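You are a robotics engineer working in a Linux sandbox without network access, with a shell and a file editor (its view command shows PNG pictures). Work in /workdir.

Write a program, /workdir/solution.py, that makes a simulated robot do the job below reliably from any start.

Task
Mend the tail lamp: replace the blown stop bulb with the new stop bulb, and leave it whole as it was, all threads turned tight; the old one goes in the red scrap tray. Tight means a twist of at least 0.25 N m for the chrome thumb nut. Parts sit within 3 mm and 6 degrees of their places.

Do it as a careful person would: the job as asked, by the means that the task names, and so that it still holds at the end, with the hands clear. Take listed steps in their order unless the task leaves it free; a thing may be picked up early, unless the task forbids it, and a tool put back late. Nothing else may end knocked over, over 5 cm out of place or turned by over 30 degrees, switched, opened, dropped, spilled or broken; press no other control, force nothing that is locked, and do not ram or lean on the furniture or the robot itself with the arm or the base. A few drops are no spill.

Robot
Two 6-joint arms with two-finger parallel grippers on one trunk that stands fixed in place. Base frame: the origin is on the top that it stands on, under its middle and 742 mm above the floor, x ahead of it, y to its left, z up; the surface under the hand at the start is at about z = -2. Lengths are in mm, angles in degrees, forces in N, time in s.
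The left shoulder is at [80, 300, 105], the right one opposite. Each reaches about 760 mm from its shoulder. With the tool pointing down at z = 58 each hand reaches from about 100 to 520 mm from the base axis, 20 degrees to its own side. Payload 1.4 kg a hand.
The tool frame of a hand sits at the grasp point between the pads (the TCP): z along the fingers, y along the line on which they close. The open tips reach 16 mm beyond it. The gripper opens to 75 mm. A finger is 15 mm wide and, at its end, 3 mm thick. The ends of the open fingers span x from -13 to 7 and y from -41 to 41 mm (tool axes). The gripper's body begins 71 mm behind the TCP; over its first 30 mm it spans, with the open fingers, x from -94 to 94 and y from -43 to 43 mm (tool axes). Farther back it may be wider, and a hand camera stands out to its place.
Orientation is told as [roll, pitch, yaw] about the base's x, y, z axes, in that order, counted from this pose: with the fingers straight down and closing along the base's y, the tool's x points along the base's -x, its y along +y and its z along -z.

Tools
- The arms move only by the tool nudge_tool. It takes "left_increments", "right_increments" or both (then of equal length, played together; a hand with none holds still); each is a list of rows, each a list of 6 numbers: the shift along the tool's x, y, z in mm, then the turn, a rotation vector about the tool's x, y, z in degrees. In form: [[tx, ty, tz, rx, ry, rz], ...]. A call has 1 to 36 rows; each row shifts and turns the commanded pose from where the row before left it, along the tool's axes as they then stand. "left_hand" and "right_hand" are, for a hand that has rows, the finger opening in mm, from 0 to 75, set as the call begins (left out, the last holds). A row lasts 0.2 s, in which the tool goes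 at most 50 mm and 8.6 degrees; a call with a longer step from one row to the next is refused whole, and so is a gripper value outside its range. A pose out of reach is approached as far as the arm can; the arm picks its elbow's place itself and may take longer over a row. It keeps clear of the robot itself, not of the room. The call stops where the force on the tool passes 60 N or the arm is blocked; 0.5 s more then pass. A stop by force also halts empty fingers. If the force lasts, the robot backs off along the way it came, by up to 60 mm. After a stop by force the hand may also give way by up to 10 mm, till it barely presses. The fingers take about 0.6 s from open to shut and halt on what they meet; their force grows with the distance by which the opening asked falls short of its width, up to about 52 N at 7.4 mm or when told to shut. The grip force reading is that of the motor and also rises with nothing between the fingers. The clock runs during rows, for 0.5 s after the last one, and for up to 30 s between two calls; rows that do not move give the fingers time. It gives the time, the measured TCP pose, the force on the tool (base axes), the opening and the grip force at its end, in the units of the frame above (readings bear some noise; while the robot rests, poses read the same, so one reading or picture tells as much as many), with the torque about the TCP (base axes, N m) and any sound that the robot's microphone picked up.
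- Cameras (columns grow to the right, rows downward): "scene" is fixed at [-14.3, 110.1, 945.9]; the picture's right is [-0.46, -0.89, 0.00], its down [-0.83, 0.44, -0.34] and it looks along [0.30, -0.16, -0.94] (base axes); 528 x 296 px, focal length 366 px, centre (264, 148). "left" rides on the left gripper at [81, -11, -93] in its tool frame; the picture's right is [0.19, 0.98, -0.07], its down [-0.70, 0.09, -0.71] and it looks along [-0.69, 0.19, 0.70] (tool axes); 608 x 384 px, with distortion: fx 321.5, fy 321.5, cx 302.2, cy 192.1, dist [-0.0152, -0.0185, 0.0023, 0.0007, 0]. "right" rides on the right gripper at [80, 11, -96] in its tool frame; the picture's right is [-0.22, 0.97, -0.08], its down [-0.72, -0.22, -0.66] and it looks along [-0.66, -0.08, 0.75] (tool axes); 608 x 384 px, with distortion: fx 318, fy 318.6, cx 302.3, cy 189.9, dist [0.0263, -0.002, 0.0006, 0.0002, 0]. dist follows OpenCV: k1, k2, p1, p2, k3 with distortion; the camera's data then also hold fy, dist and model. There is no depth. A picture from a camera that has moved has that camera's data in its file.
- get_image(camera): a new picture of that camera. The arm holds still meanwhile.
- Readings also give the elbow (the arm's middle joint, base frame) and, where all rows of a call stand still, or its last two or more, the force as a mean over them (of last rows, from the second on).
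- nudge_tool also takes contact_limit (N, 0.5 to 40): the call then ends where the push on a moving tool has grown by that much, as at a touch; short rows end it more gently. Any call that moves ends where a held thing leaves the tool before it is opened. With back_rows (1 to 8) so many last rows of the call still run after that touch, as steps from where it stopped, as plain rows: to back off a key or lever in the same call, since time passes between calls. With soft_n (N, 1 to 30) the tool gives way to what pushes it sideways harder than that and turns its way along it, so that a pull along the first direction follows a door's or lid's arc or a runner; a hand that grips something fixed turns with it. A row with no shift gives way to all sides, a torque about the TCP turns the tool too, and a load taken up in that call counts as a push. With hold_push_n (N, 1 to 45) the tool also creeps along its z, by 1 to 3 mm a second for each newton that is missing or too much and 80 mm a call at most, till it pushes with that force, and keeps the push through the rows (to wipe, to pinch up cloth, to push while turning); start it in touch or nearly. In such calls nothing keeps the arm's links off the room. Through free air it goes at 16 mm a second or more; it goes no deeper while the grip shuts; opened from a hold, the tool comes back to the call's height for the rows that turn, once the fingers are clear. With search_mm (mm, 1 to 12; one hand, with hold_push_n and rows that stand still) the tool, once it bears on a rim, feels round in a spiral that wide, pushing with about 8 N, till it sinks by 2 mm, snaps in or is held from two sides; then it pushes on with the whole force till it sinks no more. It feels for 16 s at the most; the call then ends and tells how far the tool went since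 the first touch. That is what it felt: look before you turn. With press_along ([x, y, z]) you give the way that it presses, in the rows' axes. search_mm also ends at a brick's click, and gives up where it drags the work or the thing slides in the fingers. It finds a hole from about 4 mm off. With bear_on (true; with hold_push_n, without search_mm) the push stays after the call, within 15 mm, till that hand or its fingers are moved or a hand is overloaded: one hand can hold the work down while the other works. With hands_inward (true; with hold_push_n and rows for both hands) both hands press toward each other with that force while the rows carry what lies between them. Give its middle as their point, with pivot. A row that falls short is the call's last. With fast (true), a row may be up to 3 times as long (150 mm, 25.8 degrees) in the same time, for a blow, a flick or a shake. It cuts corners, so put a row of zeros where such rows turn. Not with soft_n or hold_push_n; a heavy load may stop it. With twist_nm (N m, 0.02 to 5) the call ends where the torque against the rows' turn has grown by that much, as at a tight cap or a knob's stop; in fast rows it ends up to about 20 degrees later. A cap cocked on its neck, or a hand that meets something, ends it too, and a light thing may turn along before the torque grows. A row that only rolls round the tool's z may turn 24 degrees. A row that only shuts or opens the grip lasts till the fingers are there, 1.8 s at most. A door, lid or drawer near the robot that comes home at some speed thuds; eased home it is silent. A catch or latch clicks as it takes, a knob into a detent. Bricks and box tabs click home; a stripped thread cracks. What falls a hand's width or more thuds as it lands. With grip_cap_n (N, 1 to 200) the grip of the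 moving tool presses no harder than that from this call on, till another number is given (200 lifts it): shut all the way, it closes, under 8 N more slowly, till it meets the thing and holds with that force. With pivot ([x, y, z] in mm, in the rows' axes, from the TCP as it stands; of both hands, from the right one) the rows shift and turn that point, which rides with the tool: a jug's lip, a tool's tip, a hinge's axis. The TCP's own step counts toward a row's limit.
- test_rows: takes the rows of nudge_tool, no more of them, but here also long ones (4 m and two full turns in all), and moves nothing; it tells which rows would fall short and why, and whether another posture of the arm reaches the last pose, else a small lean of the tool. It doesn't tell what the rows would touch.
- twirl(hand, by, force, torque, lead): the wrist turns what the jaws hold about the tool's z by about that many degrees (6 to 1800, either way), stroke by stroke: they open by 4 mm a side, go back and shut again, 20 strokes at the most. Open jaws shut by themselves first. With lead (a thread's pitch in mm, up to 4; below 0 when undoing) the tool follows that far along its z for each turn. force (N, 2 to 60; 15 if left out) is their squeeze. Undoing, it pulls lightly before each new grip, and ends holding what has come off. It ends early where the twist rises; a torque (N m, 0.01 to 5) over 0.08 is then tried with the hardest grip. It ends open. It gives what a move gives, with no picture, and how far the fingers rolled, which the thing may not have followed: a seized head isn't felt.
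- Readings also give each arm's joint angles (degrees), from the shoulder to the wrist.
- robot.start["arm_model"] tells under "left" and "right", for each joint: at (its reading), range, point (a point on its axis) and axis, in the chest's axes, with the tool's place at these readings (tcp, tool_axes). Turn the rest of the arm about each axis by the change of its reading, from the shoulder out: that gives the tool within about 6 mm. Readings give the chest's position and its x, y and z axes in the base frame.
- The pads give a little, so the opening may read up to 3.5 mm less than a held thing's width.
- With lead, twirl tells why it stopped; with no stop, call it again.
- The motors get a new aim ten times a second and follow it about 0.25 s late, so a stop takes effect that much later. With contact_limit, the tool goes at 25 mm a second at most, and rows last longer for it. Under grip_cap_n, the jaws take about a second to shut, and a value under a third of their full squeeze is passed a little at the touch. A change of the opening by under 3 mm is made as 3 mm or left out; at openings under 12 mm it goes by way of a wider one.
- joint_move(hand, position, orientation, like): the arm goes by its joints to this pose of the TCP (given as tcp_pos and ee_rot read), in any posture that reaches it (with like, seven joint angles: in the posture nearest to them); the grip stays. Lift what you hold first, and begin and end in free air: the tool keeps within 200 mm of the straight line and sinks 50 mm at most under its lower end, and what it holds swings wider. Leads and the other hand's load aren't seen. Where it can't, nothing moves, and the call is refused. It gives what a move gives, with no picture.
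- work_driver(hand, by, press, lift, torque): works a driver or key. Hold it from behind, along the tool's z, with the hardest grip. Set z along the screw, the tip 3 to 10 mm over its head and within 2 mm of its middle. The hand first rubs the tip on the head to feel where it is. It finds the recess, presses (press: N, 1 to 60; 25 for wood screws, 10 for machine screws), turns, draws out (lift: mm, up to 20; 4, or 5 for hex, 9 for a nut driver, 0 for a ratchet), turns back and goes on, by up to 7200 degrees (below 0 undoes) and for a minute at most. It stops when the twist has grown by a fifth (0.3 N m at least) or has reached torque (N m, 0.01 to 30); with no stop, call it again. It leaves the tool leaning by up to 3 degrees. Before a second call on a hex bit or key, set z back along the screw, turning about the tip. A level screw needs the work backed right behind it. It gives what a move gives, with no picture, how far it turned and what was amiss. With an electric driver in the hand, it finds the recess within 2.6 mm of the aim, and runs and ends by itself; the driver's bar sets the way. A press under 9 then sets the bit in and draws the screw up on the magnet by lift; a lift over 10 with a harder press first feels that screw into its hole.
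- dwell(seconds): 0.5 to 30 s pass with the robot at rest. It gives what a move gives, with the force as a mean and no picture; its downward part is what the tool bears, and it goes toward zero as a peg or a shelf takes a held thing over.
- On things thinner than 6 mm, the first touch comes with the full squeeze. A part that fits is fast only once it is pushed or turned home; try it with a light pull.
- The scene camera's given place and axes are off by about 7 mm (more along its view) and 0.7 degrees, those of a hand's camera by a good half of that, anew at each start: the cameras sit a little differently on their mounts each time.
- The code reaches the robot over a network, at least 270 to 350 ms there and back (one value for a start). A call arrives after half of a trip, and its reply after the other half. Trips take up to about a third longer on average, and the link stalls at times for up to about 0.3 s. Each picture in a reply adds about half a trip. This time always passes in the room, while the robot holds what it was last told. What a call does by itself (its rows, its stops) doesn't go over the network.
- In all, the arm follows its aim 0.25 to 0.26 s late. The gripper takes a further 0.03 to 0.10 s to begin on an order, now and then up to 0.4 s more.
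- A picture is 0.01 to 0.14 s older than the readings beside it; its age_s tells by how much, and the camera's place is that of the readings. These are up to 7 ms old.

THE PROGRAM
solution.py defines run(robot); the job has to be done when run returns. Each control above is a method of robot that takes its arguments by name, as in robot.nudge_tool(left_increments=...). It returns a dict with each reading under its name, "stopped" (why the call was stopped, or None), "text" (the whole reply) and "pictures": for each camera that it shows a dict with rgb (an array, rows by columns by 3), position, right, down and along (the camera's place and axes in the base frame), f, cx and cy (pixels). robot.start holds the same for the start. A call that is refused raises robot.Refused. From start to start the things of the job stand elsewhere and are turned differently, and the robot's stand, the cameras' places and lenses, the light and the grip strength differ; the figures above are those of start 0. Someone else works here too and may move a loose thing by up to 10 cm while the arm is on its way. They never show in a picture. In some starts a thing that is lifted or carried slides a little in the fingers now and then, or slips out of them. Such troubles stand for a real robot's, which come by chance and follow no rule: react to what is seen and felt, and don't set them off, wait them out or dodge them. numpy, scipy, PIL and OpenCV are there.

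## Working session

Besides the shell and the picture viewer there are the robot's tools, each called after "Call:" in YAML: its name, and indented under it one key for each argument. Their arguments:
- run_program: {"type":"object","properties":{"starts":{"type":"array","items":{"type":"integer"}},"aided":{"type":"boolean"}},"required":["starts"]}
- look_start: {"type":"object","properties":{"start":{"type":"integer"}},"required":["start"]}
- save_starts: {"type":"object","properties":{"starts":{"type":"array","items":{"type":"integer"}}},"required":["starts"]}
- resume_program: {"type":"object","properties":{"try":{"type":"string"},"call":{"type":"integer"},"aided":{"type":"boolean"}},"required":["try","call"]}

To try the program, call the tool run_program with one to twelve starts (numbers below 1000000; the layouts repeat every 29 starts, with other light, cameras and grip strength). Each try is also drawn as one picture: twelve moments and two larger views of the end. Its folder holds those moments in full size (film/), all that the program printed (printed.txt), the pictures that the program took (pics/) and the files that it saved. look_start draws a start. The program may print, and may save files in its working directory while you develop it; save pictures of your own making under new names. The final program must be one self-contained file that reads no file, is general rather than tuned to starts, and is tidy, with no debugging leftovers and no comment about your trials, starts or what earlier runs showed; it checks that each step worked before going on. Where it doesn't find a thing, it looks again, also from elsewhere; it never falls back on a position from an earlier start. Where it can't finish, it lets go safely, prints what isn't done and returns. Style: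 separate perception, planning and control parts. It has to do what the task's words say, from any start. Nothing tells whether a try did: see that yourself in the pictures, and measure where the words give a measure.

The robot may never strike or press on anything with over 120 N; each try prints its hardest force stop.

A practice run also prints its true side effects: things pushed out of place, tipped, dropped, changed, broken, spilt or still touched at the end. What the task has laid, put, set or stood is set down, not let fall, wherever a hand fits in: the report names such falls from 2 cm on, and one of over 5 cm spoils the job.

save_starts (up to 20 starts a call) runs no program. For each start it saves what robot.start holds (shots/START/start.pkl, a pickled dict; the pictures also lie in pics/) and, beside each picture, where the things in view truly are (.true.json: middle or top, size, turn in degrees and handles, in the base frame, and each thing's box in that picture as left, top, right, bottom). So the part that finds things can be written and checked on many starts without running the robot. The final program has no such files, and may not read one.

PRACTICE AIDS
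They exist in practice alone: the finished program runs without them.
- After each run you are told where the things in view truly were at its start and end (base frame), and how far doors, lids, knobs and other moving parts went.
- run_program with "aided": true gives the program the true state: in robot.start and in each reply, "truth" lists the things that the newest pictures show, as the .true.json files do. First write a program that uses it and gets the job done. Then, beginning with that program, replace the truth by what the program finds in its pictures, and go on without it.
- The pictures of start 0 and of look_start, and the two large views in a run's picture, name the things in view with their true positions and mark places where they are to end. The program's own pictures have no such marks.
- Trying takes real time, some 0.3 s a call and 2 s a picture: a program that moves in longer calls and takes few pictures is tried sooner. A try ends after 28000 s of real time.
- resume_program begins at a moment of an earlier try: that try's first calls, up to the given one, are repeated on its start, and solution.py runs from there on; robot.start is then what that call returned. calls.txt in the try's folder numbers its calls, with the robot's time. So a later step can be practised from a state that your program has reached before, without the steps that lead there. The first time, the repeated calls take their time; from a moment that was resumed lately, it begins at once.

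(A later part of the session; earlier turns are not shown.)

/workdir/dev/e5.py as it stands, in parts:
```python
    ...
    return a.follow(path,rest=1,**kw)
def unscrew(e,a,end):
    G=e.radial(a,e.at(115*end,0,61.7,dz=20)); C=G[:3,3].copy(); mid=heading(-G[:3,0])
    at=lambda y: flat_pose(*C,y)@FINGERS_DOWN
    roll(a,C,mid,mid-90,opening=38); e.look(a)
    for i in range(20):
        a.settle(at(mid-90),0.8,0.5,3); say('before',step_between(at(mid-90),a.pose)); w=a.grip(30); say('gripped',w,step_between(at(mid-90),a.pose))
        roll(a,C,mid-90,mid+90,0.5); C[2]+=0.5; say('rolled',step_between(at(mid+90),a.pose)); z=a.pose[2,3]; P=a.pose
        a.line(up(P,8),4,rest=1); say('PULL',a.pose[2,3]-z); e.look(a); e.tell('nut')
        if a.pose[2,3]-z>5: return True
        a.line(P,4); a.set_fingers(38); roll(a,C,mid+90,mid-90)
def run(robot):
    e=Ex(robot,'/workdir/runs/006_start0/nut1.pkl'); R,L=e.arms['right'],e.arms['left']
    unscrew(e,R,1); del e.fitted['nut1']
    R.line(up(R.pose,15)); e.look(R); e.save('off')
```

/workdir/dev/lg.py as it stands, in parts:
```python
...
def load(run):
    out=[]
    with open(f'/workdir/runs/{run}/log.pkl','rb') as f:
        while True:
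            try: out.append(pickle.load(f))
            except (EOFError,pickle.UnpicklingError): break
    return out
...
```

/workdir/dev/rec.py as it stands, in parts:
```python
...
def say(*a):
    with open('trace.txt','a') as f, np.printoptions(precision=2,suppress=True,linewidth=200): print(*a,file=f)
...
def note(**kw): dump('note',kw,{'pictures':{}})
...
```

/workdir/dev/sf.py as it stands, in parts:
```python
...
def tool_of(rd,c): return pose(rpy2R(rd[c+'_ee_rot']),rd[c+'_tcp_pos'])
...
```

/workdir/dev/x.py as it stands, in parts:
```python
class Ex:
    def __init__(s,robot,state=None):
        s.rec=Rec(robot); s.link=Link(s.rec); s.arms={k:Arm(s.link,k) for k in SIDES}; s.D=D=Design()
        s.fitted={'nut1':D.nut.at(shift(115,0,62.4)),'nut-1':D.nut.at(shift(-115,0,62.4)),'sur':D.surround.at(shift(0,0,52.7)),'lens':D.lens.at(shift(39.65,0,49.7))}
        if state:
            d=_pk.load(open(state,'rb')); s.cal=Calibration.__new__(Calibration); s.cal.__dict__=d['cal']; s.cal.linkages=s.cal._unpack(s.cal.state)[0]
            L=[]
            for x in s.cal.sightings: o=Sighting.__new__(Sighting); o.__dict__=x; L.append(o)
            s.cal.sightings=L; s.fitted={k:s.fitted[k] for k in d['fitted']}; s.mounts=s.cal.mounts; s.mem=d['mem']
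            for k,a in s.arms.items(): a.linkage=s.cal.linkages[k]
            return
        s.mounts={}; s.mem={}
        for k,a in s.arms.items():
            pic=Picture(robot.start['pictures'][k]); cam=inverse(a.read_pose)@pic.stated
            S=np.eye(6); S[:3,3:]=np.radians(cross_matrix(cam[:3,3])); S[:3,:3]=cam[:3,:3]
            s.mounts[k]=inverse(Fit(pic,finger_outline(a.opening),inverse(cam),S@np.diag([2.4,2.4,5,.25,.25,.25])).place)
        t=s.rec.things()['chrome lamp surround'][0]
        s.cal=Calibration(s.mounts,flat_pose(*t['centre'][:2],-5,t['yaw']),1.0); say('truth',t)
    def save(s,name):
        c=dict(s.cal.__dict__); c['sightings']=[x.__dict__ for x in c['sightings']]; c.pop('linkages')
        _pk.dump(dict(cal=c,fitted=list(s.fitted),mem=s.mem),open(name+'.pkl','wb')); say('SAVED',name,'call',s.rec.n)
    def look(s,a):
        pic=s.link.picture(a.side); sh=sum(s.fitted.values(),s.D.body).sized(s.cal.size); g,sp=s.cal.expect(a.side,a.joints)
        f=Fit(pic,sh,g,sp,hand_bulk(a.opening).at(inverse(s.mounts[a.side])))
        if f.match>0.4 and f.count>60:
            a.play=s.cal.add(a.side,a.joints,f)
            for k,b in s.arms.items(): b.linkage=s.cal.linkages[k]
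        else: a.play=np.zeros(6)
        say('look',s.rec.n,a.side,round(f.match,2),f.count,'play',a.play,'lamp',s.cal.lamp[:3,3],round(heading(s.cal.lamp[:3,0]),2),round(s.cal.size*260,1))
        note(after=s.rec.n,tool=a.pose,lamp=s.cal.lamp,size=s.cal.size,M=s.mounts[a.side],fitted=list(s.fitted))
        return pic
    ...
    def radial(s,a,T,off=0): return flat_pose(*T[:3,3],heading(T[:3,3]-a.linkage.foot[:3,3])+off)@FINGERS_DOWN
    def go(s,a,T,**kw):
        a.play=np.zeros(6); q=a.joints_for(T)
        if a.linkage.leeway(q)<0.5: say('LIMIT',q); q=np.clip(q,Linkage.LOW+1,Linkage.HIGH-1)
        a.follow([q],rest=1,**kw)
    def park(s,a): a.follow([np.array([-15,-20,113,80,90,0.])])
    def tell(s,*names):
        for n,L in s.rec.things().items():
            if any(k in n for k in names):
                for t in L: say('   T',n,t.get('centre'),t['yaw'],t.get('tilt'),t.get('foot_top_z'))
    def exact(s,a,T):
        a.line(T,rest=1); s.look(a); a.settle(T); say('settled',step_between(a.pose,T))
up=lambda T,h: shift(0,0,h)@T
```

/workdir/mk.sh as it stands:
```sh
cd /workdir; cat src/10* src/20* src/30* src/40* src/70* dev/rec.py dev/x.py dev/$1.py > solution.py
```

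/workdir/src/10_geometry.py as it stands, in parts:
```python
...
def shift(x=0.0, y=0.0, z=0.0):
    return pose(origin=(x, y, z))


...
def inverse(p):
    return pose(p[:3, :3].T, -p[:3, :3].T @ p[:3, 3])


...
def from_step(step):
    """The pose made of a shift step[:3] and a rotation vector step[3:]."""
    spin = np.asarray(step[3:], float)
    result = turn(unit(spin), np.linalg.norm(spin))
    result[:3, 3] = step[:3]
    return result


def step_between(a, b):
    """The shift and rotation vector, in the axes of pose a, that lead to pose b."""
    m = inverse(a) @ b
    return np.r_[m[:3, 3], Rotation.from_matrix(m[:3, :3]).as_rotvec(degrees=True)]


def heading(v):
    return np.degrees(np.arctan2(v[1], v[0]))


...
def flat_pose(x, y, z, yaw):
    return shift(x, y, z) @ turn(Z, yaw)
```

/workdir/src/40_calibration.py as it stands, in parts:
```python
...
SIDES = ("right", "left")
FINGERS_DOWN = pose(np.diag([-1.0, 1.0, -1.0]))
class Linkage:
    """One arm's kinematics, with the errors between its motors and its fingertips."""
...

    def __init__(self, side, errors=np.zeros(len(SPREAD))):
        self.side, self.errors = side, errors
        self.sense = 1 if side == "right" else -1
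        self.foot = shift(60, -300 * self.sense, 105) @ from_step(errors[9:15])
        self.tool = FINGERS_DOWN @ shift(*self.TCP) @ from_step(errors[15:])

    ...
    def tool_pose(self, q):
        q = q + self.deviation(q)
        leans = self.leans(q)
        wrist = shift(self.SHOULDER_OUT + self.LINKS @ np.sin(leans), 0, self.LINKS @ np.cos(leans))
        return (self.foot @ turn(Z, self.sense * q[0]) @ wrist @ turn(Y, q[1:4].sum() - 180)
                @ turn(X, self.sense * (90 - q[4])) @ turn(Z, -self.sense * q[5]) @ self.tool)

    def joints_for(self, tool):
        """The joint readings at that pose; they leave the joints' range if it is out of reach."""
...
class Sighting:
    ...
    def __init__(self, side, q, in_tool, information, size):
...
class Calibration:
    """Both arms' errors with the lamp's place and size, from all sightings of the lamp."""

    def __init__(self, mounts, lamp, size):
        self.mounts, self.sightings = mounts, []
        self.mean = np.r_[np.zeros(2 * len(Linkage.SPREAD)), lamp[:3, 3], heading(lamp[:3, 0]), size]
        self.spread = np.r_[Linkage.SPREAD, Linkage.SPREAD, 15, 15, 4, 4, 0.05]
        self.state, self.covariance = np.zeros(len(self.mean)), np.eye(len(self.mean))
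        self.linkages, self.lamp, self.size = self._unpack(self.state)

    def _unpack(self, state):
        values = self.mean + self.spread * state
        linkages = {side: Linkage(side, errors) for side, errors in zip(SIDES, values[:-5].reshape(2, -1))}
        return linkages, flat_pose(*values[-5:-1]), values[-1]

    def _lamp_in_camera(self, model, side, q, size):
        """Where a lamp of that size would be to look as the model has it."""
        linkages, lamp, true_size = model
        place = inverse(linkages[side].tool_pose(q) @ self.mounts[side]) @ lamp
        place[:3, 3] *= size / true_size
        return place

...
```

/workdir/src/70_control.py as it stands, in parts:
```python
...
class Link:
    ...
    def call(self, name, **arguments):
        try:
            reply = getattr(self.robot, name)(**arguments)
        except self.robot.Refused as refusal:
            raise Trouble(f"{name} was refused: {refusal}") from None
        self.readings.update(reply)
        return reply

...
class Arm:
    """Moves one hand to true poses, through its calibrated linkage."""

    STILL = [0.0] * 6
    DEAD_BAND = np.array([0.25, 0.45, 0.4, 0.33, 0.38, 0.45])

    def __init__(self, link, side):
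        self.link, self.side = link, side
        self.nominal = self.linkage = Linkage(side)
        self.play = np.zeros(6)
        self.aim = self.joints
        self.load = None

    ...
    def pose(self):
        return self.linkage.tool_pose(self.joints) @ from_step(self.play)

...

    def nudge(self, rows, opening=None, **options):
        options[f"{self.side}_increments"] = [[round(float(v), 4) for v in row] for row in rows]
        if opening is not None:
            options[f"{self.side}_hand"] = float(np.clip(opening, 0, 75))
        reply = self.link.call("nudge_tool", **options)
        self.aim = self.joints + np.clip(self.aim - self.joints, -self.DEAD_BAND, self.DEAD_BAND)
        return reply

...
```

```bash
cd /workdir && cat runs/007_start0/trace.txt | cut -c1-200 | grep -v "get_i\|266.0"
```

```text
  #1 nudge right=14 right_hand=38.0 t=47.6 [ 289.7 -205.6   74.3] [ -1.7   1.4 -66.5] [1.2 0.8 0.7] w 38.1 0.1 
look 2 right 0.6 306 play [ 0.47  0.36 -0.03 -0.07 -0.12 -0.14] lamp [283.79 -93.61  -2.85] -83.59 254.2
  #3 nudge right=2 t=50.5 [ 290.4 -205.3   76.7] [ -1.3   1.5 -66.4] [-0.1 -0.6 -0.9] w 38.1 0.1 
  #4 nudge right=2 t=51.8 [ 290.4 -205.6   76.8] [ -1.3   1.8 -66.5] [-1.9  0.  -1.5] w 38.1 0.0 
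  #5 nudge right=2 t=53.1 [ 292.1 -204.3   77. ] [ -1.2   1.8 -66.3] [-1.6 -0.8 -0.2] w 38.1 0.0 
before [ 0.37  0.61  0.18 -0.09  0.07 -0.14]
  #6 nudge grip_cap_n=30.0 right=4 right_hand=0.0 t=55.4 [ 290.6 -204.9   76.8] [ -1.6   1.8 -66.1] [-2.7 -1.1  0.3] w 22.6 30.5 
gripped 22.6 [ 0.38 -1.01  0.43  0.32  0.05 -0.35]
  #7 nudge right=26 t=61.5 [ 292.7 -203.7   75.8] [  2.4  -1.  113.4] [0.5 0.2 0.8] w 22.6 29.8 
rolled [-0.75  1.74  0.34 -0.73 -0.04  0.16]
  #8 nudge right=4 t=63.1 [ 291.7 -204.7   76.3] [  2.7  -1.  113.3] [-2.1 -1.2 -8.5] w 22.6 30.3 
PULL 0.4773207989251631
look 9 right 0.53 300 play [ 0.32 -0.78  0.34 -0.5  -0.29  0.4 ] lamp [282.92 -94.12  -2.17] -83.48 253.8
   T chrome thumb nut [292.0, -205.0, 67.0] 124.0 0 [60.0, 74.0]
  #10 nudge right=1 t=65.7 [ 292.4 -203.9   76.1] [  2.1  -0.8 113.7] [ 3.5 -1.9 -2.8] w 22.4 30.6 
  #11 nudge right=1 right_hand=38.0 t=67.0 [ 293.4 -202.9   81.1] [  0.9  -0.7 114. ] [ 0.6 -0.8 -0.5] w 37.6 0.1 
  #12 nudge right=26 t=73.0 [ 293.7 -204.3   84.5] [ -0.8   1.7 -65.6] [ 2.2  1.1 -0.4] w 37.6 0.0 
  #13 nudge right=2 t=74.4 [ 293.3 -204.6   81.4] [ -1.    1.7 -66.2] [0.5 0.3 1.5] w 37.6 0.1 
  #14 nudge right=2 t=75.6 [ 292.8 -204.1   76.4] [ -1.8   2.2 -66. ] [ 2.5 -0.2  1. ] w 37.6 0.0 
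  #15 nudge right=2 t=76.9 [ 292.4 -203.9   77.4] [ -2.    2.  -65.7] [-1.3  0.  -0.2] w 37.6 0.0 
before [ 0.6  -0.72  0.42  0.41 -0.03 -0.29]
  #16 nudge grip_cap_n=30.0 right=4 right_hand=0.0 t=79.4 [ 290.6 -204.    77.5] [ -2.3   2.  -65.4] [ 0.5 -0.9  0.7] w 22.6 29.9 
gripped 22.6 [ 1.18 -2.43  0.36  0.71 -0.05 -0.6 ]
  #17 nudge right=26 t=85.5 [ 292.6 -203.9   76.6] [  1.4  -0.5 113.5] [ 1.1 -0.3  0. ] w 22.4 29.7 
rolled [-0.58  1.01  0.23 -0.4   0.11  0.55]
  #18 nudge right=4 t=87.2 [ 291.9 -205.2   76.8] [  1.7  -0.5 113.8] [-0.3 -1.9 -7.9] w 22.4 30.4 
PULL 0.18555554755849357
look 19 right 0.52 299 play [ 0.09 -0.4   0.11 -0.36 -0.21  0.44] lamp [282.47 -94.27  -1.88] -83.4 253.6
   T chrome thumb nut [292.0, -205.0, 68.0] -55.0 0 [60.0, 75.0]
  #20 nudge right=2 t=90.0 [ 292.4 -204.5   76.6] [  1.6  -0.6 113.9] [-1.4 -1.9 -3.3] w 22.4 30.3 
  #21 nudge right=1 right_hand=38.0 t=91.3 [ 295.4 -202.7   81.2] [  0.9  -0.6 113.9] [-0.1 -0.4 -0.3] w 37.6 0.0 
  #22 nudge right=26 t=97.4 [ 294.1 -205.3   83.2] [ -0.8   1.9 -65.9] [2.3 1.3 0.4] w 37.6 0.1 
  #23 nudge right=2 t=98.7 [ 292.9 -204.3   79.4] [ -1.    1.9 -66.2] [ 1.3 -1.4  0.8] w 37.6 0.1 
  #24 nudge right=2 t=99.9 [ 292.5 -204.1   76.9] [ -1.7   2.1 -66. ] [-2.2 -0.7 -2. ] w 37.6 0.0 
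  #25 nudge right=2 t=101.2 [ 292.8 -203.5   77.6] [ -1.5   2.2 -65.9] [ 0.  -0.9 -0.8] w 37.6 0.1 
before [ 0.72 -0.03  0.33  0.14  0.2  -0.07]
  #26 nudge grip_cap_n=30.0 right=4 right_hand=0.0 t=103.5 [ 290.8 -204.2   78.5] [ -2.    2.1 -65.5] [-0.4 -0.1  0.2] w 22.6 30.3 
gripped 22.6 [ 0.83 -2.16 -0.52  0.64  0.07 -0.48]
  #27 nudge right=26 t=109.6 [ 292.9 -204.    77.3] [  1.1  -0.9 113.5] [1.1 0.4 0.6] w 22.4 30.4 
rolled [-0.56  1.19 -0.26 -0.2  -0.31  0.56]
  #28 nudge right=4 t=111.4 [ 292.3 -204.9   77.6] [  1.6  -0.9 113.6] [-2.  -1.5 -6.9] w 22.4 30.1 
PULL 0.2776680375159657
look 29 right 0.54 302 play [-0.01  0.13 -0.03 -0.26 -0.13  0.32] lamp [282.39 -94.24  -1.97] -83.38 253.6
   T chrome thumb nut [292.0, -205.0, 68.0] 124.0 0 [61.0, 75.0]
  #30 nudge right=2 t=114.0 [ 292.9 -204.3   77.5] [  1.4  -0.9 113.7] [ 0.  -0.8 -3.6] w 22.4 30.3 
  #31 nudge right=1 right_hand=38.0 t=115.5 [ 292.7 -204.    77.5] [  1.4  -0.9 113.7] [ 0.4 -0.7 -1.9] w 37.6 0.1 
  #32 nudge right=26 t=121.5 [ 296.8 -202.9   86.3] [ -0.1   1.9 -66. ] [3.1 2.1 0.6] w 37.6 0.0 
  #33 nudge right=3 t=123.0 [ 292.5 -204.4   79.1] [ -0.9   2.  -66.1] [ 0.7 -0.4  1. ] w 37.6 0.0 
before [-0.05 -0.15 -0.74 -0.31  0.06  0.06]
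  #34 nudge grip_cap_n=30.0 right=4 right_hand=0.0 t=125.5 [ 290.8 -204.7   77.2] [ -1.6   2.1 -66.1] [0.3 0.3 1. ] w 22.6 30.3 
gripped 22.6 [ 0.29 -1.84  1.23  0.39  0.13  0.04]
  #35 nudge right=27 t=131.9 [ 292.7 -204.2   76.2] [  1.   -0.7 114.3] [ 3.2  1.3 -1.2] w 22.4 30.3 
rolled [-0.55  1.99  1.34 -0.14 -0.08 -0.32]
  #36 nudge right=4 t=133.7 [ 291.8 -204.8   76.5] [  1.3  -0.7 114.5] [ 0.5 -2.  -7.9] w 22.4 30.4 
PULL 0.2866916848706609
look 37 right 0.53 304 play [ 0.5  -0.16  0.01 -0.14 -0.07  0.42] lamp [282.21 -94.32  -1.97] -83.35 253.5
   T chrome thumb nut [292.0, -205.0, 69.0] -55.0 0 [61.0, 76.0]
  #38 nudge right=2 t=136.3 [ 292.1 -204.4   76.4] [  1.2  -0.7 114.5] [-0.1 -3.2 -7.1] w 22.4 30.4 
  #39 nudge right=1 right_hand=38.0 t=137.6 [ 293.1 -203.5   79.2] [  1.1  -0.9 114.6] [ 1.   0.2 -1.9] w 37.6 0.1 
  #40 nudge right=27 t=144.0 [ 294.3 -201.9   85.9] [ -0.3   1.9 -65.6] [1.7 1.8 0.5] w 37.6 0.1 
  #41 nudge right=2 t=145.3 [ 292.1 -205.7   81. ] [ -0.8   2.  -66. ] [-0.7  0.1  1. ] w 37.6 0.0 
  #42 nudge right=2 t=146.6 [ 292.8 -204.9   78.3] [ -1.1   2.1 -65.9] [-1.1 -0.4 -0.2] w 37.6 0.0 
  #43 nudge right=2 t=147.8 [ 292.7 -204.9   78.4] [ -1.2   2.1 -66.1] [-1.4 -0.3 -0.8] w 37.6 0.1 
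before [-0.06 -0.52  0.6   0.15  0.19  0.17]
  #44 nudge grip_cap_n=30.0 right=4 right_hand=0.0 t=150.2 [ 291.  -205.    78.5] [ -1.7   2.1 -66.1] [-0.4 -0.4  0.9] w 22.4 30.9 
gripped 22.4 [ 0.49 -2.14  0.55  0.65  0.17  0.16]
  #45 nudge right=27 t=156.4 [ 292.5 -203.5   77.3] [  1.4  -1.  114.1] [1.1 0.7 0.3] w 22.4 30.5 
rolled [-0.7   1.69  0.91 -0.48 -0.33 -0.01]
  #46 nudge right=4 t=158.2 [ 291.4 -204.5   77.8] [  1.7  -1.  113.9] [-1.6 -1.4 -9.2] w 22.4 29.8 
PULL 0.4825802822003311
look 47 right 0.52 305 play [-0.21 -0.47  0.04 -0.15 -0.08  0.26] lamp [282.22 -94.4   -1.78] -83.32 253.5
   T chrome thumb nut [292.0, -205.0, 69.0] 125.0 0 [62.0, 76.0]
  #48 nudge right=2 t=160.9 [ 292.3 -204.1   77.4] [  1.6  -1.  113.8] [-0.1 -1.  -5.8] w 22.4 30.1 
  #49 nudge right=1 right_hand=38.0 t=162.7 [ 292.5 -203.8   77.1] [  1.5  -1.  113.8] [ 0.4 -0.9  0.2] w 38.4 0.1 
  #50 nudge right=26 t=168.9 [ 294.  -204.5   86.3] [ -0.4   1.9 -66.3] [3.7 0.8 2.3] w 38.4 0.1 
  #51 nudge right=2 t=170.2 [ 293.7 -203.7   82.7] [ -0.7   2.  -66.1] [ 0.2 -0.7  1.1] w 38.4 0.1 
  #52 nudge right=2 t=171.6 [ 292.9 -203.9   78.6] [ -0.7   2.  -66.2] [-0.4 -0.2  2.2] w 38.4 0.0 
before [ 0.05 -0.23  0.72 -0.34  0.08  0.15]
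  #53 nudge grip_cap_n=30.0 right=4 right_hand=0.0 t=174.3 [ 290.7 -204.6   76.6] [ -1.7   2.  -66.1] [-0.2 -0.7  1.6] w 22.8 30.5 
gripped 22.8 [ 0.2  -2.53  2.79  0.66  0.05  0.02]
  #54 nudge right=27 t=180.6 [ 292.6 -203.9   75.5] [  1.5  -0.7 113.9] [ 0.8 -0.1 -0.4] w 22.8 30.5 
rolled [-0.94  1.29  3.06 -0.62 -0.07  0.06]
  #55 nudge right=4 t=182.3 [ 291.7 -204.7   76.1] [  1.7  -0.7 113.8] [-0.8 -1.8 -8.4] w 22.8 30.3 
PULL 0.5874022260976517
look 56 right 0.52 301 play [ 0.   -0.19  0.01 -0.13 -0.08  0.24] lamp [282.15 -94.4   -1.72] -83.29 253.5
   T chrome thumb nut [292.0, -205.0, 70.0] -54.0 0 [62.0, 77.0]
  #57 nudge right=2 t=185.1 [ 292.3 -204.1   75.7] [  1.6  -0.8 113.9] [-1.1 -0.5 -4.8] w 22.8 30.4 
  #58 nudge right=1 right_hand=38.0 t=186.4 [ 294.2 -202.9   78.9] [  1.2  -0.8 113.9] [-0.7  0.  -1.6] w 37.7 0.2 
  #59 nudge right=26 t=192.5 [ 294.9 -202.6   86.5] [ -0.3   2.  -65.8] [2.3 1.7 0.5] w 37.7 0.1 
  #60 nudge right=2 t=193.8 [ 291.6 -205.2   79.9] [ -1.1   2.1 -66.4] [0.1 0.  0.7] w 37.7 0.0 
  #61 nudge right=2 t=195.1 [ 291.6 -204.4   78.4] [ -1.2   2.1 -66.2] [-1.8 -0.3 -1. ] w 37.7 0.1 
  #62 nudge right=2 t=196.4 [ 293.1 -204.    80.1] [ -1.    2.  -66.2] [-0.6 -1.4 -1.3] w 37.7 0.1 
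before [ 0.14  0.19 -0.36 -0.    0.06  0.11]
  #63 nudge grip_cap_n=30.0 right=4 right_hand=0.0 t=198.7 [ 290.6 -204.9   80.1] [ -1.7   2.  -66.1] [-3.1 -1.6  0.2] w 22.4 30.3 
gripped 22.4 [ 0.23 -2.47 -0.3   0.7   0.03 -0.  ]
  #64 nudge right=27 t=204.9 [ 292.7 -203.7   79. ] [  1.1  -1.1 114.2] [1.9 1.9 2.1] w 22.4 30.4 
rolled [-0.89  1.4  -0.03 -0.27 -0.49 -0.27]
  #65 nudge right=4 t=206.7 [ 291.5 -204.5   79.6] [  1.4  -1.1 114.2] [-1.9 -1.1 -9.6] w 22.4 30.5 
PULL 0.5834821696832648
look 66 right 0.54 304 play [ 0.15 -0.25  0.12 -0.07 -0.12  0.24] lamp [282.06 -94.43  -1.67] -83.27 253.5
   T chrome thumb nut [292.0, -205.0, 70.0] 126.0 0 [63.0, 77.0]
  #67 nudge right=2 t=209.4 [ 292.2 -203.7   79.3] [  1.4  -1.1 114.3] [-3.3 -2.3 -7. ] w 22.4 29.6 
  #68 nudge right=1 right_hand=38.0 t=211.1 [ 292.5 -203.9   79. ] [  1.3  -1.1 114.2] [ 0.  -0.4 -0.3] w 38.4 0.0 
  #69 nudge right=27 t=217.5 [ 297.4 -203.4   88.3] [  0.    1.9 -65.8] [1.3 0.5 0.6] w 38.4 0.1 
  #70 nudge right=3 t=219.0 [ 291.4 -203.4   81. ] [ -1.    2.  -66.1] [0.9 0.3 1.3] w 38.4 0.2 
  #71 nudge right=2 t=220.2 [ 292.4 -204.4   79.8] [ -1.2   2.1 -66.2] [-0.7  1.   0.2] w 38.4 0.0 
  #72 nudge right=2 t=221.5 [ 294.1 -204.3   80. ] [ -0.7   2.  -66.3] [ 0.5 -0.1 -0.5] w 38.4 0.1 
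before [-0.34  0.91  0.31 -0.22  0.02  0.23]
  #73 nudge grip_cap_n=30.0 right=4 right_hand=0.0 t=223.8 [ 291.1 -205.1   81.1] [ -1.2   2.  -66. ] [-0.9  0.3 -0.2] w 22.4 29.4 
gripped 22.4 [ 0.05 -2.19 -0.74  0.29 -0.   -0.08]
  #74 nudge right=26 t=229.9 [ 292.6 -203.8   79.9] [  1.1  -0.7 113.4] [ 0.4 -0.3 -0.1] w 22.4 30.0 
rolled [-0.72  1.48 -0.32 -0.19 -0.18  0.55]
  #75 nudge right=4 t=231.6 [ 291.9 -204.4   80.3] [  1.4  -0.7 113.4] [ 0.3 -1.3 -7.4] w 22.4 30.1 
PULL 0.3870968204415419
look 76 right 0.52 299 play [ 0.33  0.08  0.08 -0.13 -0.05  0.21] lamp [281.99 -94.47  -1.7 ] -83.26 253.4
   T chrome thumb nut [292.0, -205.0, 71.0] -54.0 0 [63.0, 78.0]
  #77 nudge right=2 t=234.2 [ 292.4 -204.    79.9] [  1.2  -0.8 113.4] [ 0.6 -0.4 -4.2] w 22.4 30.1 
  #78 nudge right=1 right_hand=38.0 t=235.5 [ 293.  -203.6   81.1] [  1.1  -0.8 113.4] [-0.2 -0.2 -2.3] w 38.4 0.1 
  #79 nudge right=26 t=241.6 [ 296.  -202.6   87.9] [  0.3   1.9 -65.5] [ 1.2 -0.1  1.5] w 38.4 0.1 
  #80 nudge right=2 t=242.9 [ 293.7 -204.    84.5] [ -0.6   2.  -66.4] [-0.5  0.5  0.9] w 38.4 0.0 
  #81 nudge right=2 t=244.2 [ 291.6 -204.7   80.9] [ -0.9   2.1 -66. ] [-0.7 -0.2  1.6] w 38.4 0.3 
  #82 nudge right=2 t=245.4 [ 292.3 -204.    78.4] [ -1.5   2.1 -66.2] [-1.1  0.1 -0.3] w 38.4 0.1 
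before [ 0.78 -0.36  2.52  0.54  0.15  0.1 ]
  #83 nudge grip_cap_n=30.0 right=4 right_hand=0.0 t=247.9 [ 290.9 -204.8   78.5] [ -1.9   2.1 -66.1] [-0.4 -0.2  0.8] w 22.8 30.1 
gripped 22.8 [ 0.56 -1.97  2.45  0.94  0.13 -0.01]
  #84 nudge right=27 t=254.3 [ 292.8 -203.7   77.6] [  1.5  -0.5 113.6] [2.5 0.3 0.5] w 22.8 30.3 
rolled [-0.53  1.62  2.52 -0.67  0.09  0.33]
  #85 nudge right=4 t=256.1 [ 292.  -204.3   77.9] [  1.7  -0.6 113.8] [ 1.1 -0.9 -6.2] w 22.8 30.2 
PULL 0.28905214151589576
look 86 right 0.53 304 play [ 0.3   0.22 -0.04 -0.18  0.03  0.26] lamp [281.97 -94.49  -1.76] -83.26 253.4
   T chrome thumb nut [292.0, -205.0, 71.0] 126.0 0 [64.0, 78.0]
  #87 nudge right=2 t=258.7 [ 292.5 -203.9   77.6] [  1.6  -0.6 113.8] [-0.8 -2.7 -4.7] w 22.8 29.8 
  #88 nudge right=1 right_hand=38.0 t=260.0 [ 294.6 -202.4   80.5] [  1.   -0.7 113.8] [ 1.  -0.7 -1.6] w 37.7 0.1 
  #89 nudge right=26 t=266.1 [ 294.8 -204.1   87.4] [ -0.3   2.  -65.6] [2.2 1.  0.2] w 37.7 0.0 
  #90 nudge right=2 t=267.4 [ 291.9 -203.6   82.5] [ -1.    2.  -66.5] [ 0.1 -0.8  1.2] w 37.7 0.2 
  #91 nudge right=2 t=268.7 [ 292.1 -204.4   81.3] [ -1.1   1.9 -66.2] [-0.5 -0.5  0.3] w 37.7 0.0 
before [ 0.46 -0.58  0.04  0.09  0.04  0.18]
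  #92 nudge grip_cap_n=30.0 right=4 right_hand=0.0 t=270.9 [ 290.8 -205.3   81.4] [ -1.4   2.  -66.1] [-0.4 -0.7  0.6] w 22.4 30.2 
gripped 22.4 [ 0.1  -2.14 -0.03  0.4   0.12  0.08]
  #93 nudge right=26 t=277.0 [ 293.1 -203.7   80.1] [  0.9  -0.7 114. ] [0.  0.8 0.5] w 22.4 30.3 
rolled [-0.4   1.54  0.46 -0.16 -0.04  0.01]
  #94 nudge right=4 t=278.7 [ 292.6 -203.9   86.2] [  0.8  -0.8 114.1] [-0.4  0.4 -1.6] w 22.4 30.2 
PULL 6.101249436500396
look 95 right 0.51 311 play [ 0.44  0.55 -0.4  -0.13 -0.    0.07] lamp [281.99 -94.44  -1.77] -83.25 253.4
   T chrome thumb nut [292.0, -205.0, 77.0] -54.0 1 [70.0, 85.0]
  #96 nudge right=2 t=281.3 [ 293.9 -203.7  102.2] [  0.7  -0.8 114.1] [-0.3 -0.1 -1.8] w 22.4 30.3 
look 97 right 0.62 250 play [-0.13  0.75 -0.53  0.38  0.56 -0.31] lamp [281.96 -94.47  -1.43] -83.23 253.4
SAVED off call 97
```

```bash
cd /workdir
head -3 runs/007_start0/calls.txt; tail -2 runs/007_start0/calls.txt
cat > dev/fr.py <<'E'
from sf import *
import sys
exec(open('/workdir/src/40_calibration.py').read())
def series(run,side):
    N=Linkage(side); L=load(run); T=tool_of(L[0][2],side); out=[]
    for name,kw,d in L[1:]:
        if name in('twirl','joint_move') and kw.get('hand')==side: break
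        if name=='nudge_tool' and side+'_increments' in kw:
            if d['stopped'] or 'out of reach' in d['text']: break
            for r in kw[side+'_increments']: T=T@from_step(np.array(r))
            out.append((N.joints_for(T),N.joints_for(tool_of(d,side))))
    return np.array(out)
if __name__=='__main__':
  for run,side in (('006_start0','left'),('006_start0','right'),('005_start4','right'),('005_start9','left')):
    S=series(run,side); print(run,side)
    for i in range(1,min(len(S),17)): print(S[i,0]-S[i,1],S[i,1]-S[i-1,1])
E
cd dev && python3 fr.py
```

```text
1 3.5 s nudge_tool
2 6.0 s nudge_tool
3 8.8 s nudge_tool
119 281.3 s nudge_tool
120 281.7 s get_image
006_start0 left
[ 0.61  0.27  0.01  0.13 -0.53  0.51] [ 74.6   45.52 -42.33   4.11   0.06  -0.7 ]
[ 0.22 -0.2   0.35  0.61 -0.76 -0.11] [ -7.15   1.09  -0.92   3.16   0.19 -51.4 ]
[ 0.43 -0.14  0.38  0.   -0.5   0.68] [  6.71   5.01  -7.79   0.82  -0.37 105.05]
[-0.11 -0.9   0.61 -0.05 -0.76 -0.3 ] [ -7.52 -10.46  16.29  -2.19   0.14 -51.52]
[-0.04 -0.9   0.65 -0.09 -0.67 -0.24] [-0.07 -0.   -0.04  0.04 -0.09 -0.07]
[ 0.03  0.1   0.16 -0.35 -0.93 -0.08] [-0.78  8.31 -5.15 -4.07 -0.54 -0.48]
[ 0.41  0.06  0.17  0.12 -0.77  0.51] [ 0.28  0.25 -0.19  0.53 -0.16  0.58]
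[ 0.42 -0.17  0.99 -0.16 -0.44  0.24] [-0.07 -0.07  4.71 -5.23  0.32  0.03]
[ 0.72 -1.07  0.89 -0.24 -0.22  0.61] [ 0.22 -0.06  1.13 -0.65  0.29  0.01]
[ 0.63 -1.33  0.31 -0.1  -0.23  0.62] [ 0.39 -0.15 -0.11 -0.13  0.01 -0.01]
[ 0.32 -1.43  0.46  0.23 -0.42  0.45] [-0.13 -0.17 -0.15  0.13  0.19  0.27]
[ 0.6  -1.04  0.76  0.11 -0.67  0.04] [ 0.08 -0.49  0.26  0.12 -0.28 -0.32]
[ 0.41 -0.26  0.26 -0.23 -0.34  0.53] [-0.16 -0.02 -0.04 -0.13  0.2   0.14]
[ 0.61 -0.22  0.67 -0.26 -0.44  0.48] [ 0.15  0.38 -0.41  0.04  0.1   0.05]
006_start0 right
[ 0.04  0.2  -0.3  -0.33  0.22  0.13] [58.2  10.66 -2.28 -1.39 -0.12 -0.1 ]
[-0.26  0.24 -0.26 -0.16 -0.4   0.33] [-5.97  6.17 -4.98 -0.43 -0.59 53.72]
[-0.18  0.04 -0.17  0.2  -0.18 -0.57] [  -5.31    1.05   -1.47    0.21   -0.48 -108.81]
[-0.08 -0.35  0.29  0.16 -0.16  0.43] [-10.91  -0.87   1.05   0.06  -0.27  51.9 ]
[-0.13 -0.28  0.15  0.22 -0.16  0.38] [ 0.05 -0.07  0.14 -0.07 -0.    0.05]
[ 0.06  0.23 -0.33 -0.36  0.06  0.25] [ 0.31  9.34 -1.61 -6.95  0.02  0.71]
[ 0.12 -0.69  0.36 -0.22  0.07  0.31] [-0.06 -0.24  0.37 -0.33 -0.01 -0.06]
[ 0.14 -0.73  0.4   0.18  0.07  0.27] [ 0.04 -0.19  0.03  0.16 -0.    0.04]
[ 0.09  0.43  0.24 -0.18 -0.    0.1 ] [-0.09  0.44  4.44 -5.18 -0.11  0.01]
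[ 0.14  0.34 -0.37  0.29  0.17  0.07] [0.03 0.09 0.03 0.07 0.21 0.03]
[ 0.14  0.34 -0.47  0.37  0.17  0.07] [0. 0. 0. 0. 0. 0.]
[ 0.14  0.34 -0.56  0.45  0.17  0.07] [0. 0. 0. 0. 0. 0.]
[ 0.05  0.32 -0.33  0.23  0.17  0.08] [ 0.09  0.02 -0.33  0.3   0.   -0.01]
[-0.08  0.35  0.2  -0.11  0.17  0.09] [-0.21 -0.03  0.15 -0.22 -0.   -0.01]
[ 0.12  0.31  0.26 -0.14  0.17  0.05] [0.14 0.04 0.02 0.04 0.   0.04]
005_start4 right
[ 0.06  0.36 -0.32  0.08  0.15 -0.6 ] [ 60.26  28.37 -26.7    2.59   8.34 -93.14]
[ 0.04  0.27 -0.2   0.05  0.15 -0.62] [ 0.02  0.09 -0.12  0.03 -0.    0.02]
[ 0.04 -0.8   0.57 -0.35  0.35  0.48] [  0.79   5.2   -4.59  -5.39  -3.62 104.52]
[-0.02 -0.77  0.44 -0.26  0.25  0.41] [ 0.06 -0.03  0.14 -0.08  0.1   0.07]
[-0.06 -0.4   0.35 -0.16 -0.02 -0.12] [-15.92 -30.29  31.84 -21.5  -11.   -81.71]
[ 0.02 -0.32  0.25 -0.06 -0.03 -0.06] [-0.07 -0.08  0.09 -0.1   0.01 -0.06]
[ 0.37  0.62 -0.51  0.29 -0.06  0.35] [ 24.    34.64 -44.65  21.23   8.34 171.09]
[ 0.37  0.6  -0.47  0.27 -0.05  0.44] [ 0.    0.01 -0.04  0.03 -0.02 -0.09]
[-0.36 -0.33  0.26  0.13 -0.57 -0.53] [ -21.66  -35.39   45.2   -16.76  -11.13 -108.26]
[-0.36 -0.16  0.13  0.18 -0.46 -0.53] [-0.01 -0.17  0.13 -0.05 -0.11 -0.  ]
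[ 0.26 -0.09  0.14  0.1  -0.14  0.31] [ 0.54 -0.32  0.07  0.06  0.    4.28]
[-0.22  0.1   0.02  0.03 -0.12 -0.1 ] [-0.68  0.06  0.04  0.09 -0.34 -4.71]
[-0.38  0.29 -0.12  0.11 -0.28 -0.63] [-0.99  0.03  0.1  -0.06 -0.16 -4.6 ]
[ 0.31  0.04 -0.03  0.04  0.06  0.51] [ 0.46  0.03 -0.04  0.04 -0.02  3.98]
[ 0.31  0.77 -0.58  0.26  0.25 -0.19] [  9.64  34.6  -38.39  19.72   5.24 -60.47]
[ 0.29  0.72 -0.5   0.25  0.25 -0.3 ] [ 0.01  0.05 -0.07  0.01  0.    0.11]
005_start9 left
[ 0.33  0.75 -0.8  -0.44 -0.03  0.37] [ 36.55  14.07  -8.7  -17.72 -11.15  14.95]
[ 0.33  0.75 -0.8  -0.44 -0.03  0.37] [0. 0. 0. 0. 0. 0.]
[ 0.07  0.62 -0.76 -0.32  0.47 -0.11] [10.9   1.21 -6.04 -4.42 16.29 17.69]
[ 0.09  0.59 -0.72 -0.2   0.51 -0.07] [-0.02  0.03 -0.05 -0.12 -0.04 -0.04]
[ 0.22  0.78 -0.77  0.55 -0.21 -0.38] [  2.96  21.46 -20.54  16.09 -13.03 -58.31]
[ 0.21  0.76 -0.72  0.52 -0.21 -0.39] [ 0.01  0.02 -0.05  0.03  0.    0.01]
[-0.02 -0.42  0.29 -0.19  0.49  0.59] [-12.29 -20.12  23.3  -10.33   4.92 101.67]
[-0.02 -0.42  0.29 -0.19  0.49  0.59] [0. 0. 0. 0. 0. 0.]
[ 0.08  0.8  -1.05 -0.09 -0.45 -0.03] [ 14.61  12.01 -15.22  -6.46  -8.56  20.24]
[ 0.06  0.83 -0.84 -0.15 -0.44  0.  ] [ 0.02 -0.03 -0.21  0.06 -0.01 -0.04]
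[ 0.16 -0.22 -0.32  0.19  0.09 -0.18] [-0.   -0.04  1.27 -1.05 -0.49 -3.73]
[ 0.27  0.47 -0.38  0.02  0.01  0.62] [-0.21  0.41 -1.73  0.88  0.04  3.12]
[ 0.24  0.67 -0.99  0.33 -0.01  0.36] [-0.03  0.92 -1.23  0.43 -0.    4.2 ]
[ 0.26 -0.39  0.65 -0.3   0.09 -0.02] [ 0.04 -0.05  0.2  -0.11 -0.08 -3.57]
[-0.12 -0.12  0.32 -0.04  0.55 -0.33] [-17.71 -16.44  19.16   6.48   5.75 -22.52]
[-0.15 -0.07  0.27  0.01  0.43 -0.44] [ 0.03 -0.05  0.05 -0.05  0.12  0.11]
```

```bash
cd /workdir && python3 - <<'E'
import re
p='src/40_calibration.py'; s=open(p).read()
s=s.replace('''    def __init__(self, side, errors=np.zeros(len(SPREAD))):
        self.side, self.errors = side, errors''','''    def __init__(self, side, errors=np.zeros(len(SPREAD)), stand=np.eye(4)):
        self.side, self.errors = side, errors''')
s=s.replace("self.foot = shift(60,","self.foot = stand @ shift(60,")
s=s.replace('''    """Both arms' errors with the lamp's place and size, from all sightings of the lamp."""
''','''    """Both arms' errors and the lamp's size, from all sightings of the lamp.

    The bench frame, in which all places are told, lies near the robot's base frame but is tied to
    the lamp, with z = 0 on the bench. stand is the base frame in it.
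    """
''')
s=s.replace('''        self.mounts, self.sightings = mounts, []
''','''        self.mounts, self.sightings = mounts, []
        self.lamp = shift(z=-lamp[2, 3]) @ lamp
''')
s=s.replace("self.linkages, self.lamp, self.size = self._unpack","self.linkages, self.stand, self.size = self._unpack")
s=s.replace('''        linkages = {side: Linkage(side, errors) for side, errors in zip(SIDES, values[:-5].reshape(2, -1))}
        return linkages, flat_pose(*values[-5:-1]), values[-1]''','''        stand = self.lamp @ inverse(flat_pose(*values[-5:-1]))
        linkages = {side: Linkage(side, errors, stand) for side, errors in zip(SIDES, values[:-5].reshape(2, -1))}
        return linkages, stand, values[-1]''')
s=s.replace('''        linkages, lamp, true_size = model
        place = inverse(linkages[side].tool_pose(q) @ self.mounts[side]) @ lamp''','''        linkages, _, true_size = model
        place = inverse(linkages[side].tool_pose(q) @ self.mounts[side]) @ self.lamp''')
open(p,'w').write(s)

p='src/70_control.py'; s=open(p).read()
a=s.index("    def nudge(self, rows"); 
s=s[:a]+'''    def nudge(self, rows, opening=None, bearing=False, **options):
        """Plays rows. bearing tells that the hand may be held back by what it touches."""
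        options[f"{self.side}_increments"] = [[round(float(v), 4) for v in row] for row in rows]
        if opening is not None:
            options[f"{self.side}_hand"] = float(np.clip(opening, 0, 75))
        reply = self.link.call("nudge_tool", **options)
        if reply["stopped"] or not bearing:
            self.aim = self.joints + np.clip(self.aim - self.joints, -self.band, self.band)
        return reply

    def follow(self, path, stride=30.0, rest=0, **options):
        """Runs through the joint readings in path, at most stride mm a row."""
        rows = []
        for goal in path:
            for count in itertools.count(1):
                poses = [self.nominal.tool_pose(q) for q in np.linspace(self.aim, goal, count + 1)]
                steps = np.array([step_between(a, b) for a, b in zip(poses, poses[1:])])
                if (np.linalg.norm(steps.reshape(-1, 2, 3), axis=2) <= [stride, min(8.0, stride)]).all():
                    break
            rows += list(steps)
            self.aim = goal
        rows += [self.STILL] * rest
        for first in range(0, len(rows), 36):
            self.aim = path[-1]
            reply = self.nudge(rows[first:first + 36], **options)
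            if reply["stopped"]:
                break
        return reply

    def trace(self, poses, stride=10.0, **options):
        """Leads the tool through poses, each joint ahead by what its friction holds back."""
        path, last, lead = [], self.joints, np.clip(self.aim - self.joints, -self.band, self.band)
        for tool in poses:
            q = self.joints_for(tool)
            lead = np.clip(lead + 3 * (q - last), -0.85 * self.band, 0.85 * self.band)
            path.append(q + lead)
            last = q
        return self.follow(path, stride, **options)

    def line(self, goal, stride=10.0, **options):
        """Moves the tool straight to a pose."""
        start = self.pose
        step = step_between(start, goal)
        count = 1 + int(max(np.linalg.norm(step[:3]) / min(12, 3 * stride), np.linalg.norm(step[3:]) / 7))
        return self.trace([start @ from_step(step * k / count) for k in range(1, count + 1)], stride, **options)

    def settle(self, goal, within=0.5, turn_within=0.5, tries=10):
        """Works the joints through their friction until the tool rests at the pose."""
        target = self.joints_for(goal)
        for _ in range(tries):
            miss = step_between(self.pose, goal)
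            if np.linalg.norm(miss[:3]) < within and np.linalg.norm(miss[3:]) < turn_within:
                break
            error, lead = target - self.joints, self.aim - self.joints
            way = np.sign(error) * (np.abs(error) > [0.03, 0.05, 0.05, 0.07, 0.08, 0.15])
            wanted = target + way * np.maximum(way * lead, 0.6 * self.band)
            turned = way * lead < 0
            self.follow([np.where(way, wanted, self.aim)], 2.5, rest=1)
            short = way * (target - self.joints)
            self.band = np.clip(self.band + 0.4 * turned * (short - 0.5 * way * error),
                                0.35 * self.DEAD_BAND, 1.8 * self.DEAD_BAND)

    def set_fingers(self, opening, **options):
        return self.nudge([self.STILL], opening, **options)

    def grip(self, force):
        self.nudge([self.STILL] * 4, 0.0, bearing=True, grip_cap_n=float(force))
        return self.opening


'''
s=s.replace("        self.aim = self.joints\n        self.load","        self.aim, self.band = self.joints, self.DEAD_BAND\n        self.load")
s=s.replace("[0.25, 0.45, 0.4, 0.33, 0.38, 0.45]","[0.2, 0.5, 0.42, 0.3, 0.3, 0.42]")
open(p,'w').write(s)

p='dev/x.py'; s=open(p).read()
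s=s.replace("say('truth',t)","say('truth',t)\n        for k,b in s.arms.items(): b.linkage=s.cal.linkages[k]")
s=s.replace("'lamp',s.cal.lamp[:3,3],round(heading(s.cal.lamp[:3,0]),2)","'stand',s.cal.stand[:3,3]")
s=s.replace("def look(s,a):","def look(s,a,tag=''):").replace("note(after=s.rec.n,","note(tag=tag,stand=s.cal.stand,after=s.rec.n,").replace("say('look',","say('look',tag,")
s+='''
def unscrew(e,a,end):
    G=e.radial(a,e.at(115*end,0,61.7,dz=20)); C=G[:3,3].copy(); mid=heading(-G[:3,0])
    at=lambda y,dz=0: flat_pose(C[0],C[1],C[2]+dz,mid+y)@FINGERS_DOWN
    arc=lambda p,q: [at(y) for y in np.linspace(p,q,26)[1:]]
    e.go(a,at(-90,40),opening=38); e.exact(a,at(-90,18)); a.line(at(-90))
    for i in range(20):
        a.settle(at(-90),1.2,1,4); w=a.grip(30); g=step_between(at(-90),a.pose)
        C[2]+=0.5; a.trace(arc(-90,90),30,bearing=True,rest=1); z=a.pose[2,3]; q=a.aim; h=step_between(at(90),a.pose)
        a.line(up(a.pose,8),4,rest=1,bearing=True); say('PULL',i,w,round(a.pose[2,3]-z,1),g[:3],h[:3])
        if a.pose[2,3]-z>4: e.tell('nut'); a.line(up(a.pose,20)); del e.fitted[f'nut{end}']; return True
        a.follow([q],4,bearing=True); a.set_fingers(38); a.trace(arc(90,-90),30)
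def put(e,a,P,opening,tag):
    e.go(a,up(P,100)); e.look(a,'held '+tag); a.line(up(P,8)); a.settle(up(P,8),1.5); e.look(a,'held '+tag); a.line(up(P,-12),2,contact_limit=4); say('touch',a.pose[2,3]-P[2,3])
    a.set_fingers(opening); a.line(up(P,50)); e.look(a,'lying '+tag); a.line(up(P,100),30); e.look(a,'lying '+tag)
def around(e,a,x,tag,views=((-70,70,130),(0,80,135),(70,70,130),(0,10,120),(60,0,115),(-60,0,115))):
    for off,back,z in views: e.go(a,e.radial(a,e.at(x,0,z),off)@shift(back)); e.look(a,tag)
'''
open(p,'w').write(s)
E
cat > dev/e6.py <<'E'
def run(robot):
    e=Ex(robot); R,L=e.arms['right'],e.arms['left']
    e.park(R); e.park(L)
    for a,end,spot in ((L,-1,(190,110)),(R,1,(300,-330))):
        for x,off,back in ((0,0,110),(60*end,-60,70),(40*end,60,70),(115*end,80,30),(115*end,0,40),(115*end,-80,30)):
            T=e.radial(a,e.at(x,0,130),off)@shift(back); e.go(a,T); e.look(a)
        unscrew(e,a,end); e.look(a,'held nut'); a.line(up(a.pose,25))
        put(e,a,e.radial(a,shift(*spot,20)),42,'nut'); e.tell('nut'); e.park(a)
    e.save('nutsoff')
    a=R; around(e,a,60,'nonuts',((-60,60,130),(0,60,130),(60,60,130)))
    G=e.at(0,0,52.7,180,dz=15.5); e.go(a,up(G,55),opening=75); e.exact(a,up(G,22)); e.exact(a,G); say('GRIP',a.grip(40)); e.look(a,'gripped sur')
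    del e.fitted['sur']; a.line(up(G,15),3,rest=1); e.look(a,'held sur'); e.tell('surround','lens'); a.line(up(G,50),5,rest=1); e.look(a,'held sur'); e.tell('surround','lens')
    P=e.at(0,-110,0,180,dz=15.5); put(e,a,P,75,'sur'); e.tell('surround'); e.save('suroff')
    around(e,a,40,'nosur')
    G=e.at(39.65,0,78,180); e.go(a,up(G,45),opening=64); e.exact(a,up(G,28)); e.exact(a,G); say('GRIP',a.grip(20)); 
    del e.fitted['lens']; a.line(up(G,15),3,rest=1); e.look(a,'held lens'); e.tell('lens'); a.line(up(G,55),5,rest=1); e.look(a,'held lens'); e.tell('lens','bulb')
    put(e,a,e.radial(a,shift(385,-255,27.5)),64,'lens'); e.tell('lens'); e.save('lensoff')
    around(e,a,40,'bulb'); say(e.rec.truth)
E
sh mk.sh e6
```

```text
(no output)
```

Call:
run_program:
  starts: [0]
  aided: true

```text
start 0: the program ran to its end; ended at 803 s after 334 calls; force stops 0; side effects: the hand isn't clear of tl lens amber; picture: runs/008_start0/film.png
truly, at the start (base frame, mm): amber tail lens middle [274.0, -56.0, 64.0], turned -83.0 degrees; red tail lens middle [283.0, -133.0, 64.0], turned -83.0 degrees; chrome lamp surround middle [279.0, -95.0, 53.0], turned -83.0 degrees; new stop bulb middle [393.0, -65.0, 8.0], turned 97.0 degrees; chrome thumb nut middle [266.0, 16.0, 65.0], turned -83.0 degrees; chrome thumb nut middle [292.0, -205.0, 67.0], turned -56.0 degrees; red scrap tray inside top [293.0, 202.0, 2.0], turned -66.0 degrees; spares block middle [375.0, -409.0, 9.0], turned -71.0 degrees; red scrap tray middle [293.0, 202.0, 11.0], turned -66.0 degrees; bearing grease tub middle [500.0, 569.0, 42.0], turned -101.0 degrees; tail lamp leaflet middle [550.0, -3.0, 141.0], turned -86.0 degrees; primer aerosol middle [636.0, -671.0,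 104.0], turned -141.0 degrees
truly, at the end (base frame, mm): amber tail lens middle [274.0, -56.0, 64.0], turned -83.0 degrees; red tail lens middle [383.0, -254.0, 16.0], turned -172.0 degrees; chrome lamp surround middle [172.0, -106.0, 2.0], turned -84.0 degrees; new stop bulb middle [393.0, -65.0, 8.0], turned 97.0 degrees; chrome thumb nut middle [189.0, 113.0, 5.0], turned 172.0 degrees; chrome thumb nut middle [297.0, -328.0, 5.0], turned -174.0 degrees; blown stop bulb middle [283.0, -133.0, 52.0], turned -83.0 degrees; red scrap tray inside top [293.0, 202.0, 2.0], turned -66.0 degrees; red scrap tray middle [293.0, 202.0, 11.0], turned -66.0 degrees; tail lamp leaflet middle [550.0, -3.0, 141.0], turned -86.0 degrees; spares block middle [375.0, -409.0, 9.0], turned -71.0 degrees; bearing grease tub middle [500.0, 569.0, 42.0], turned -101.0 degrees
```

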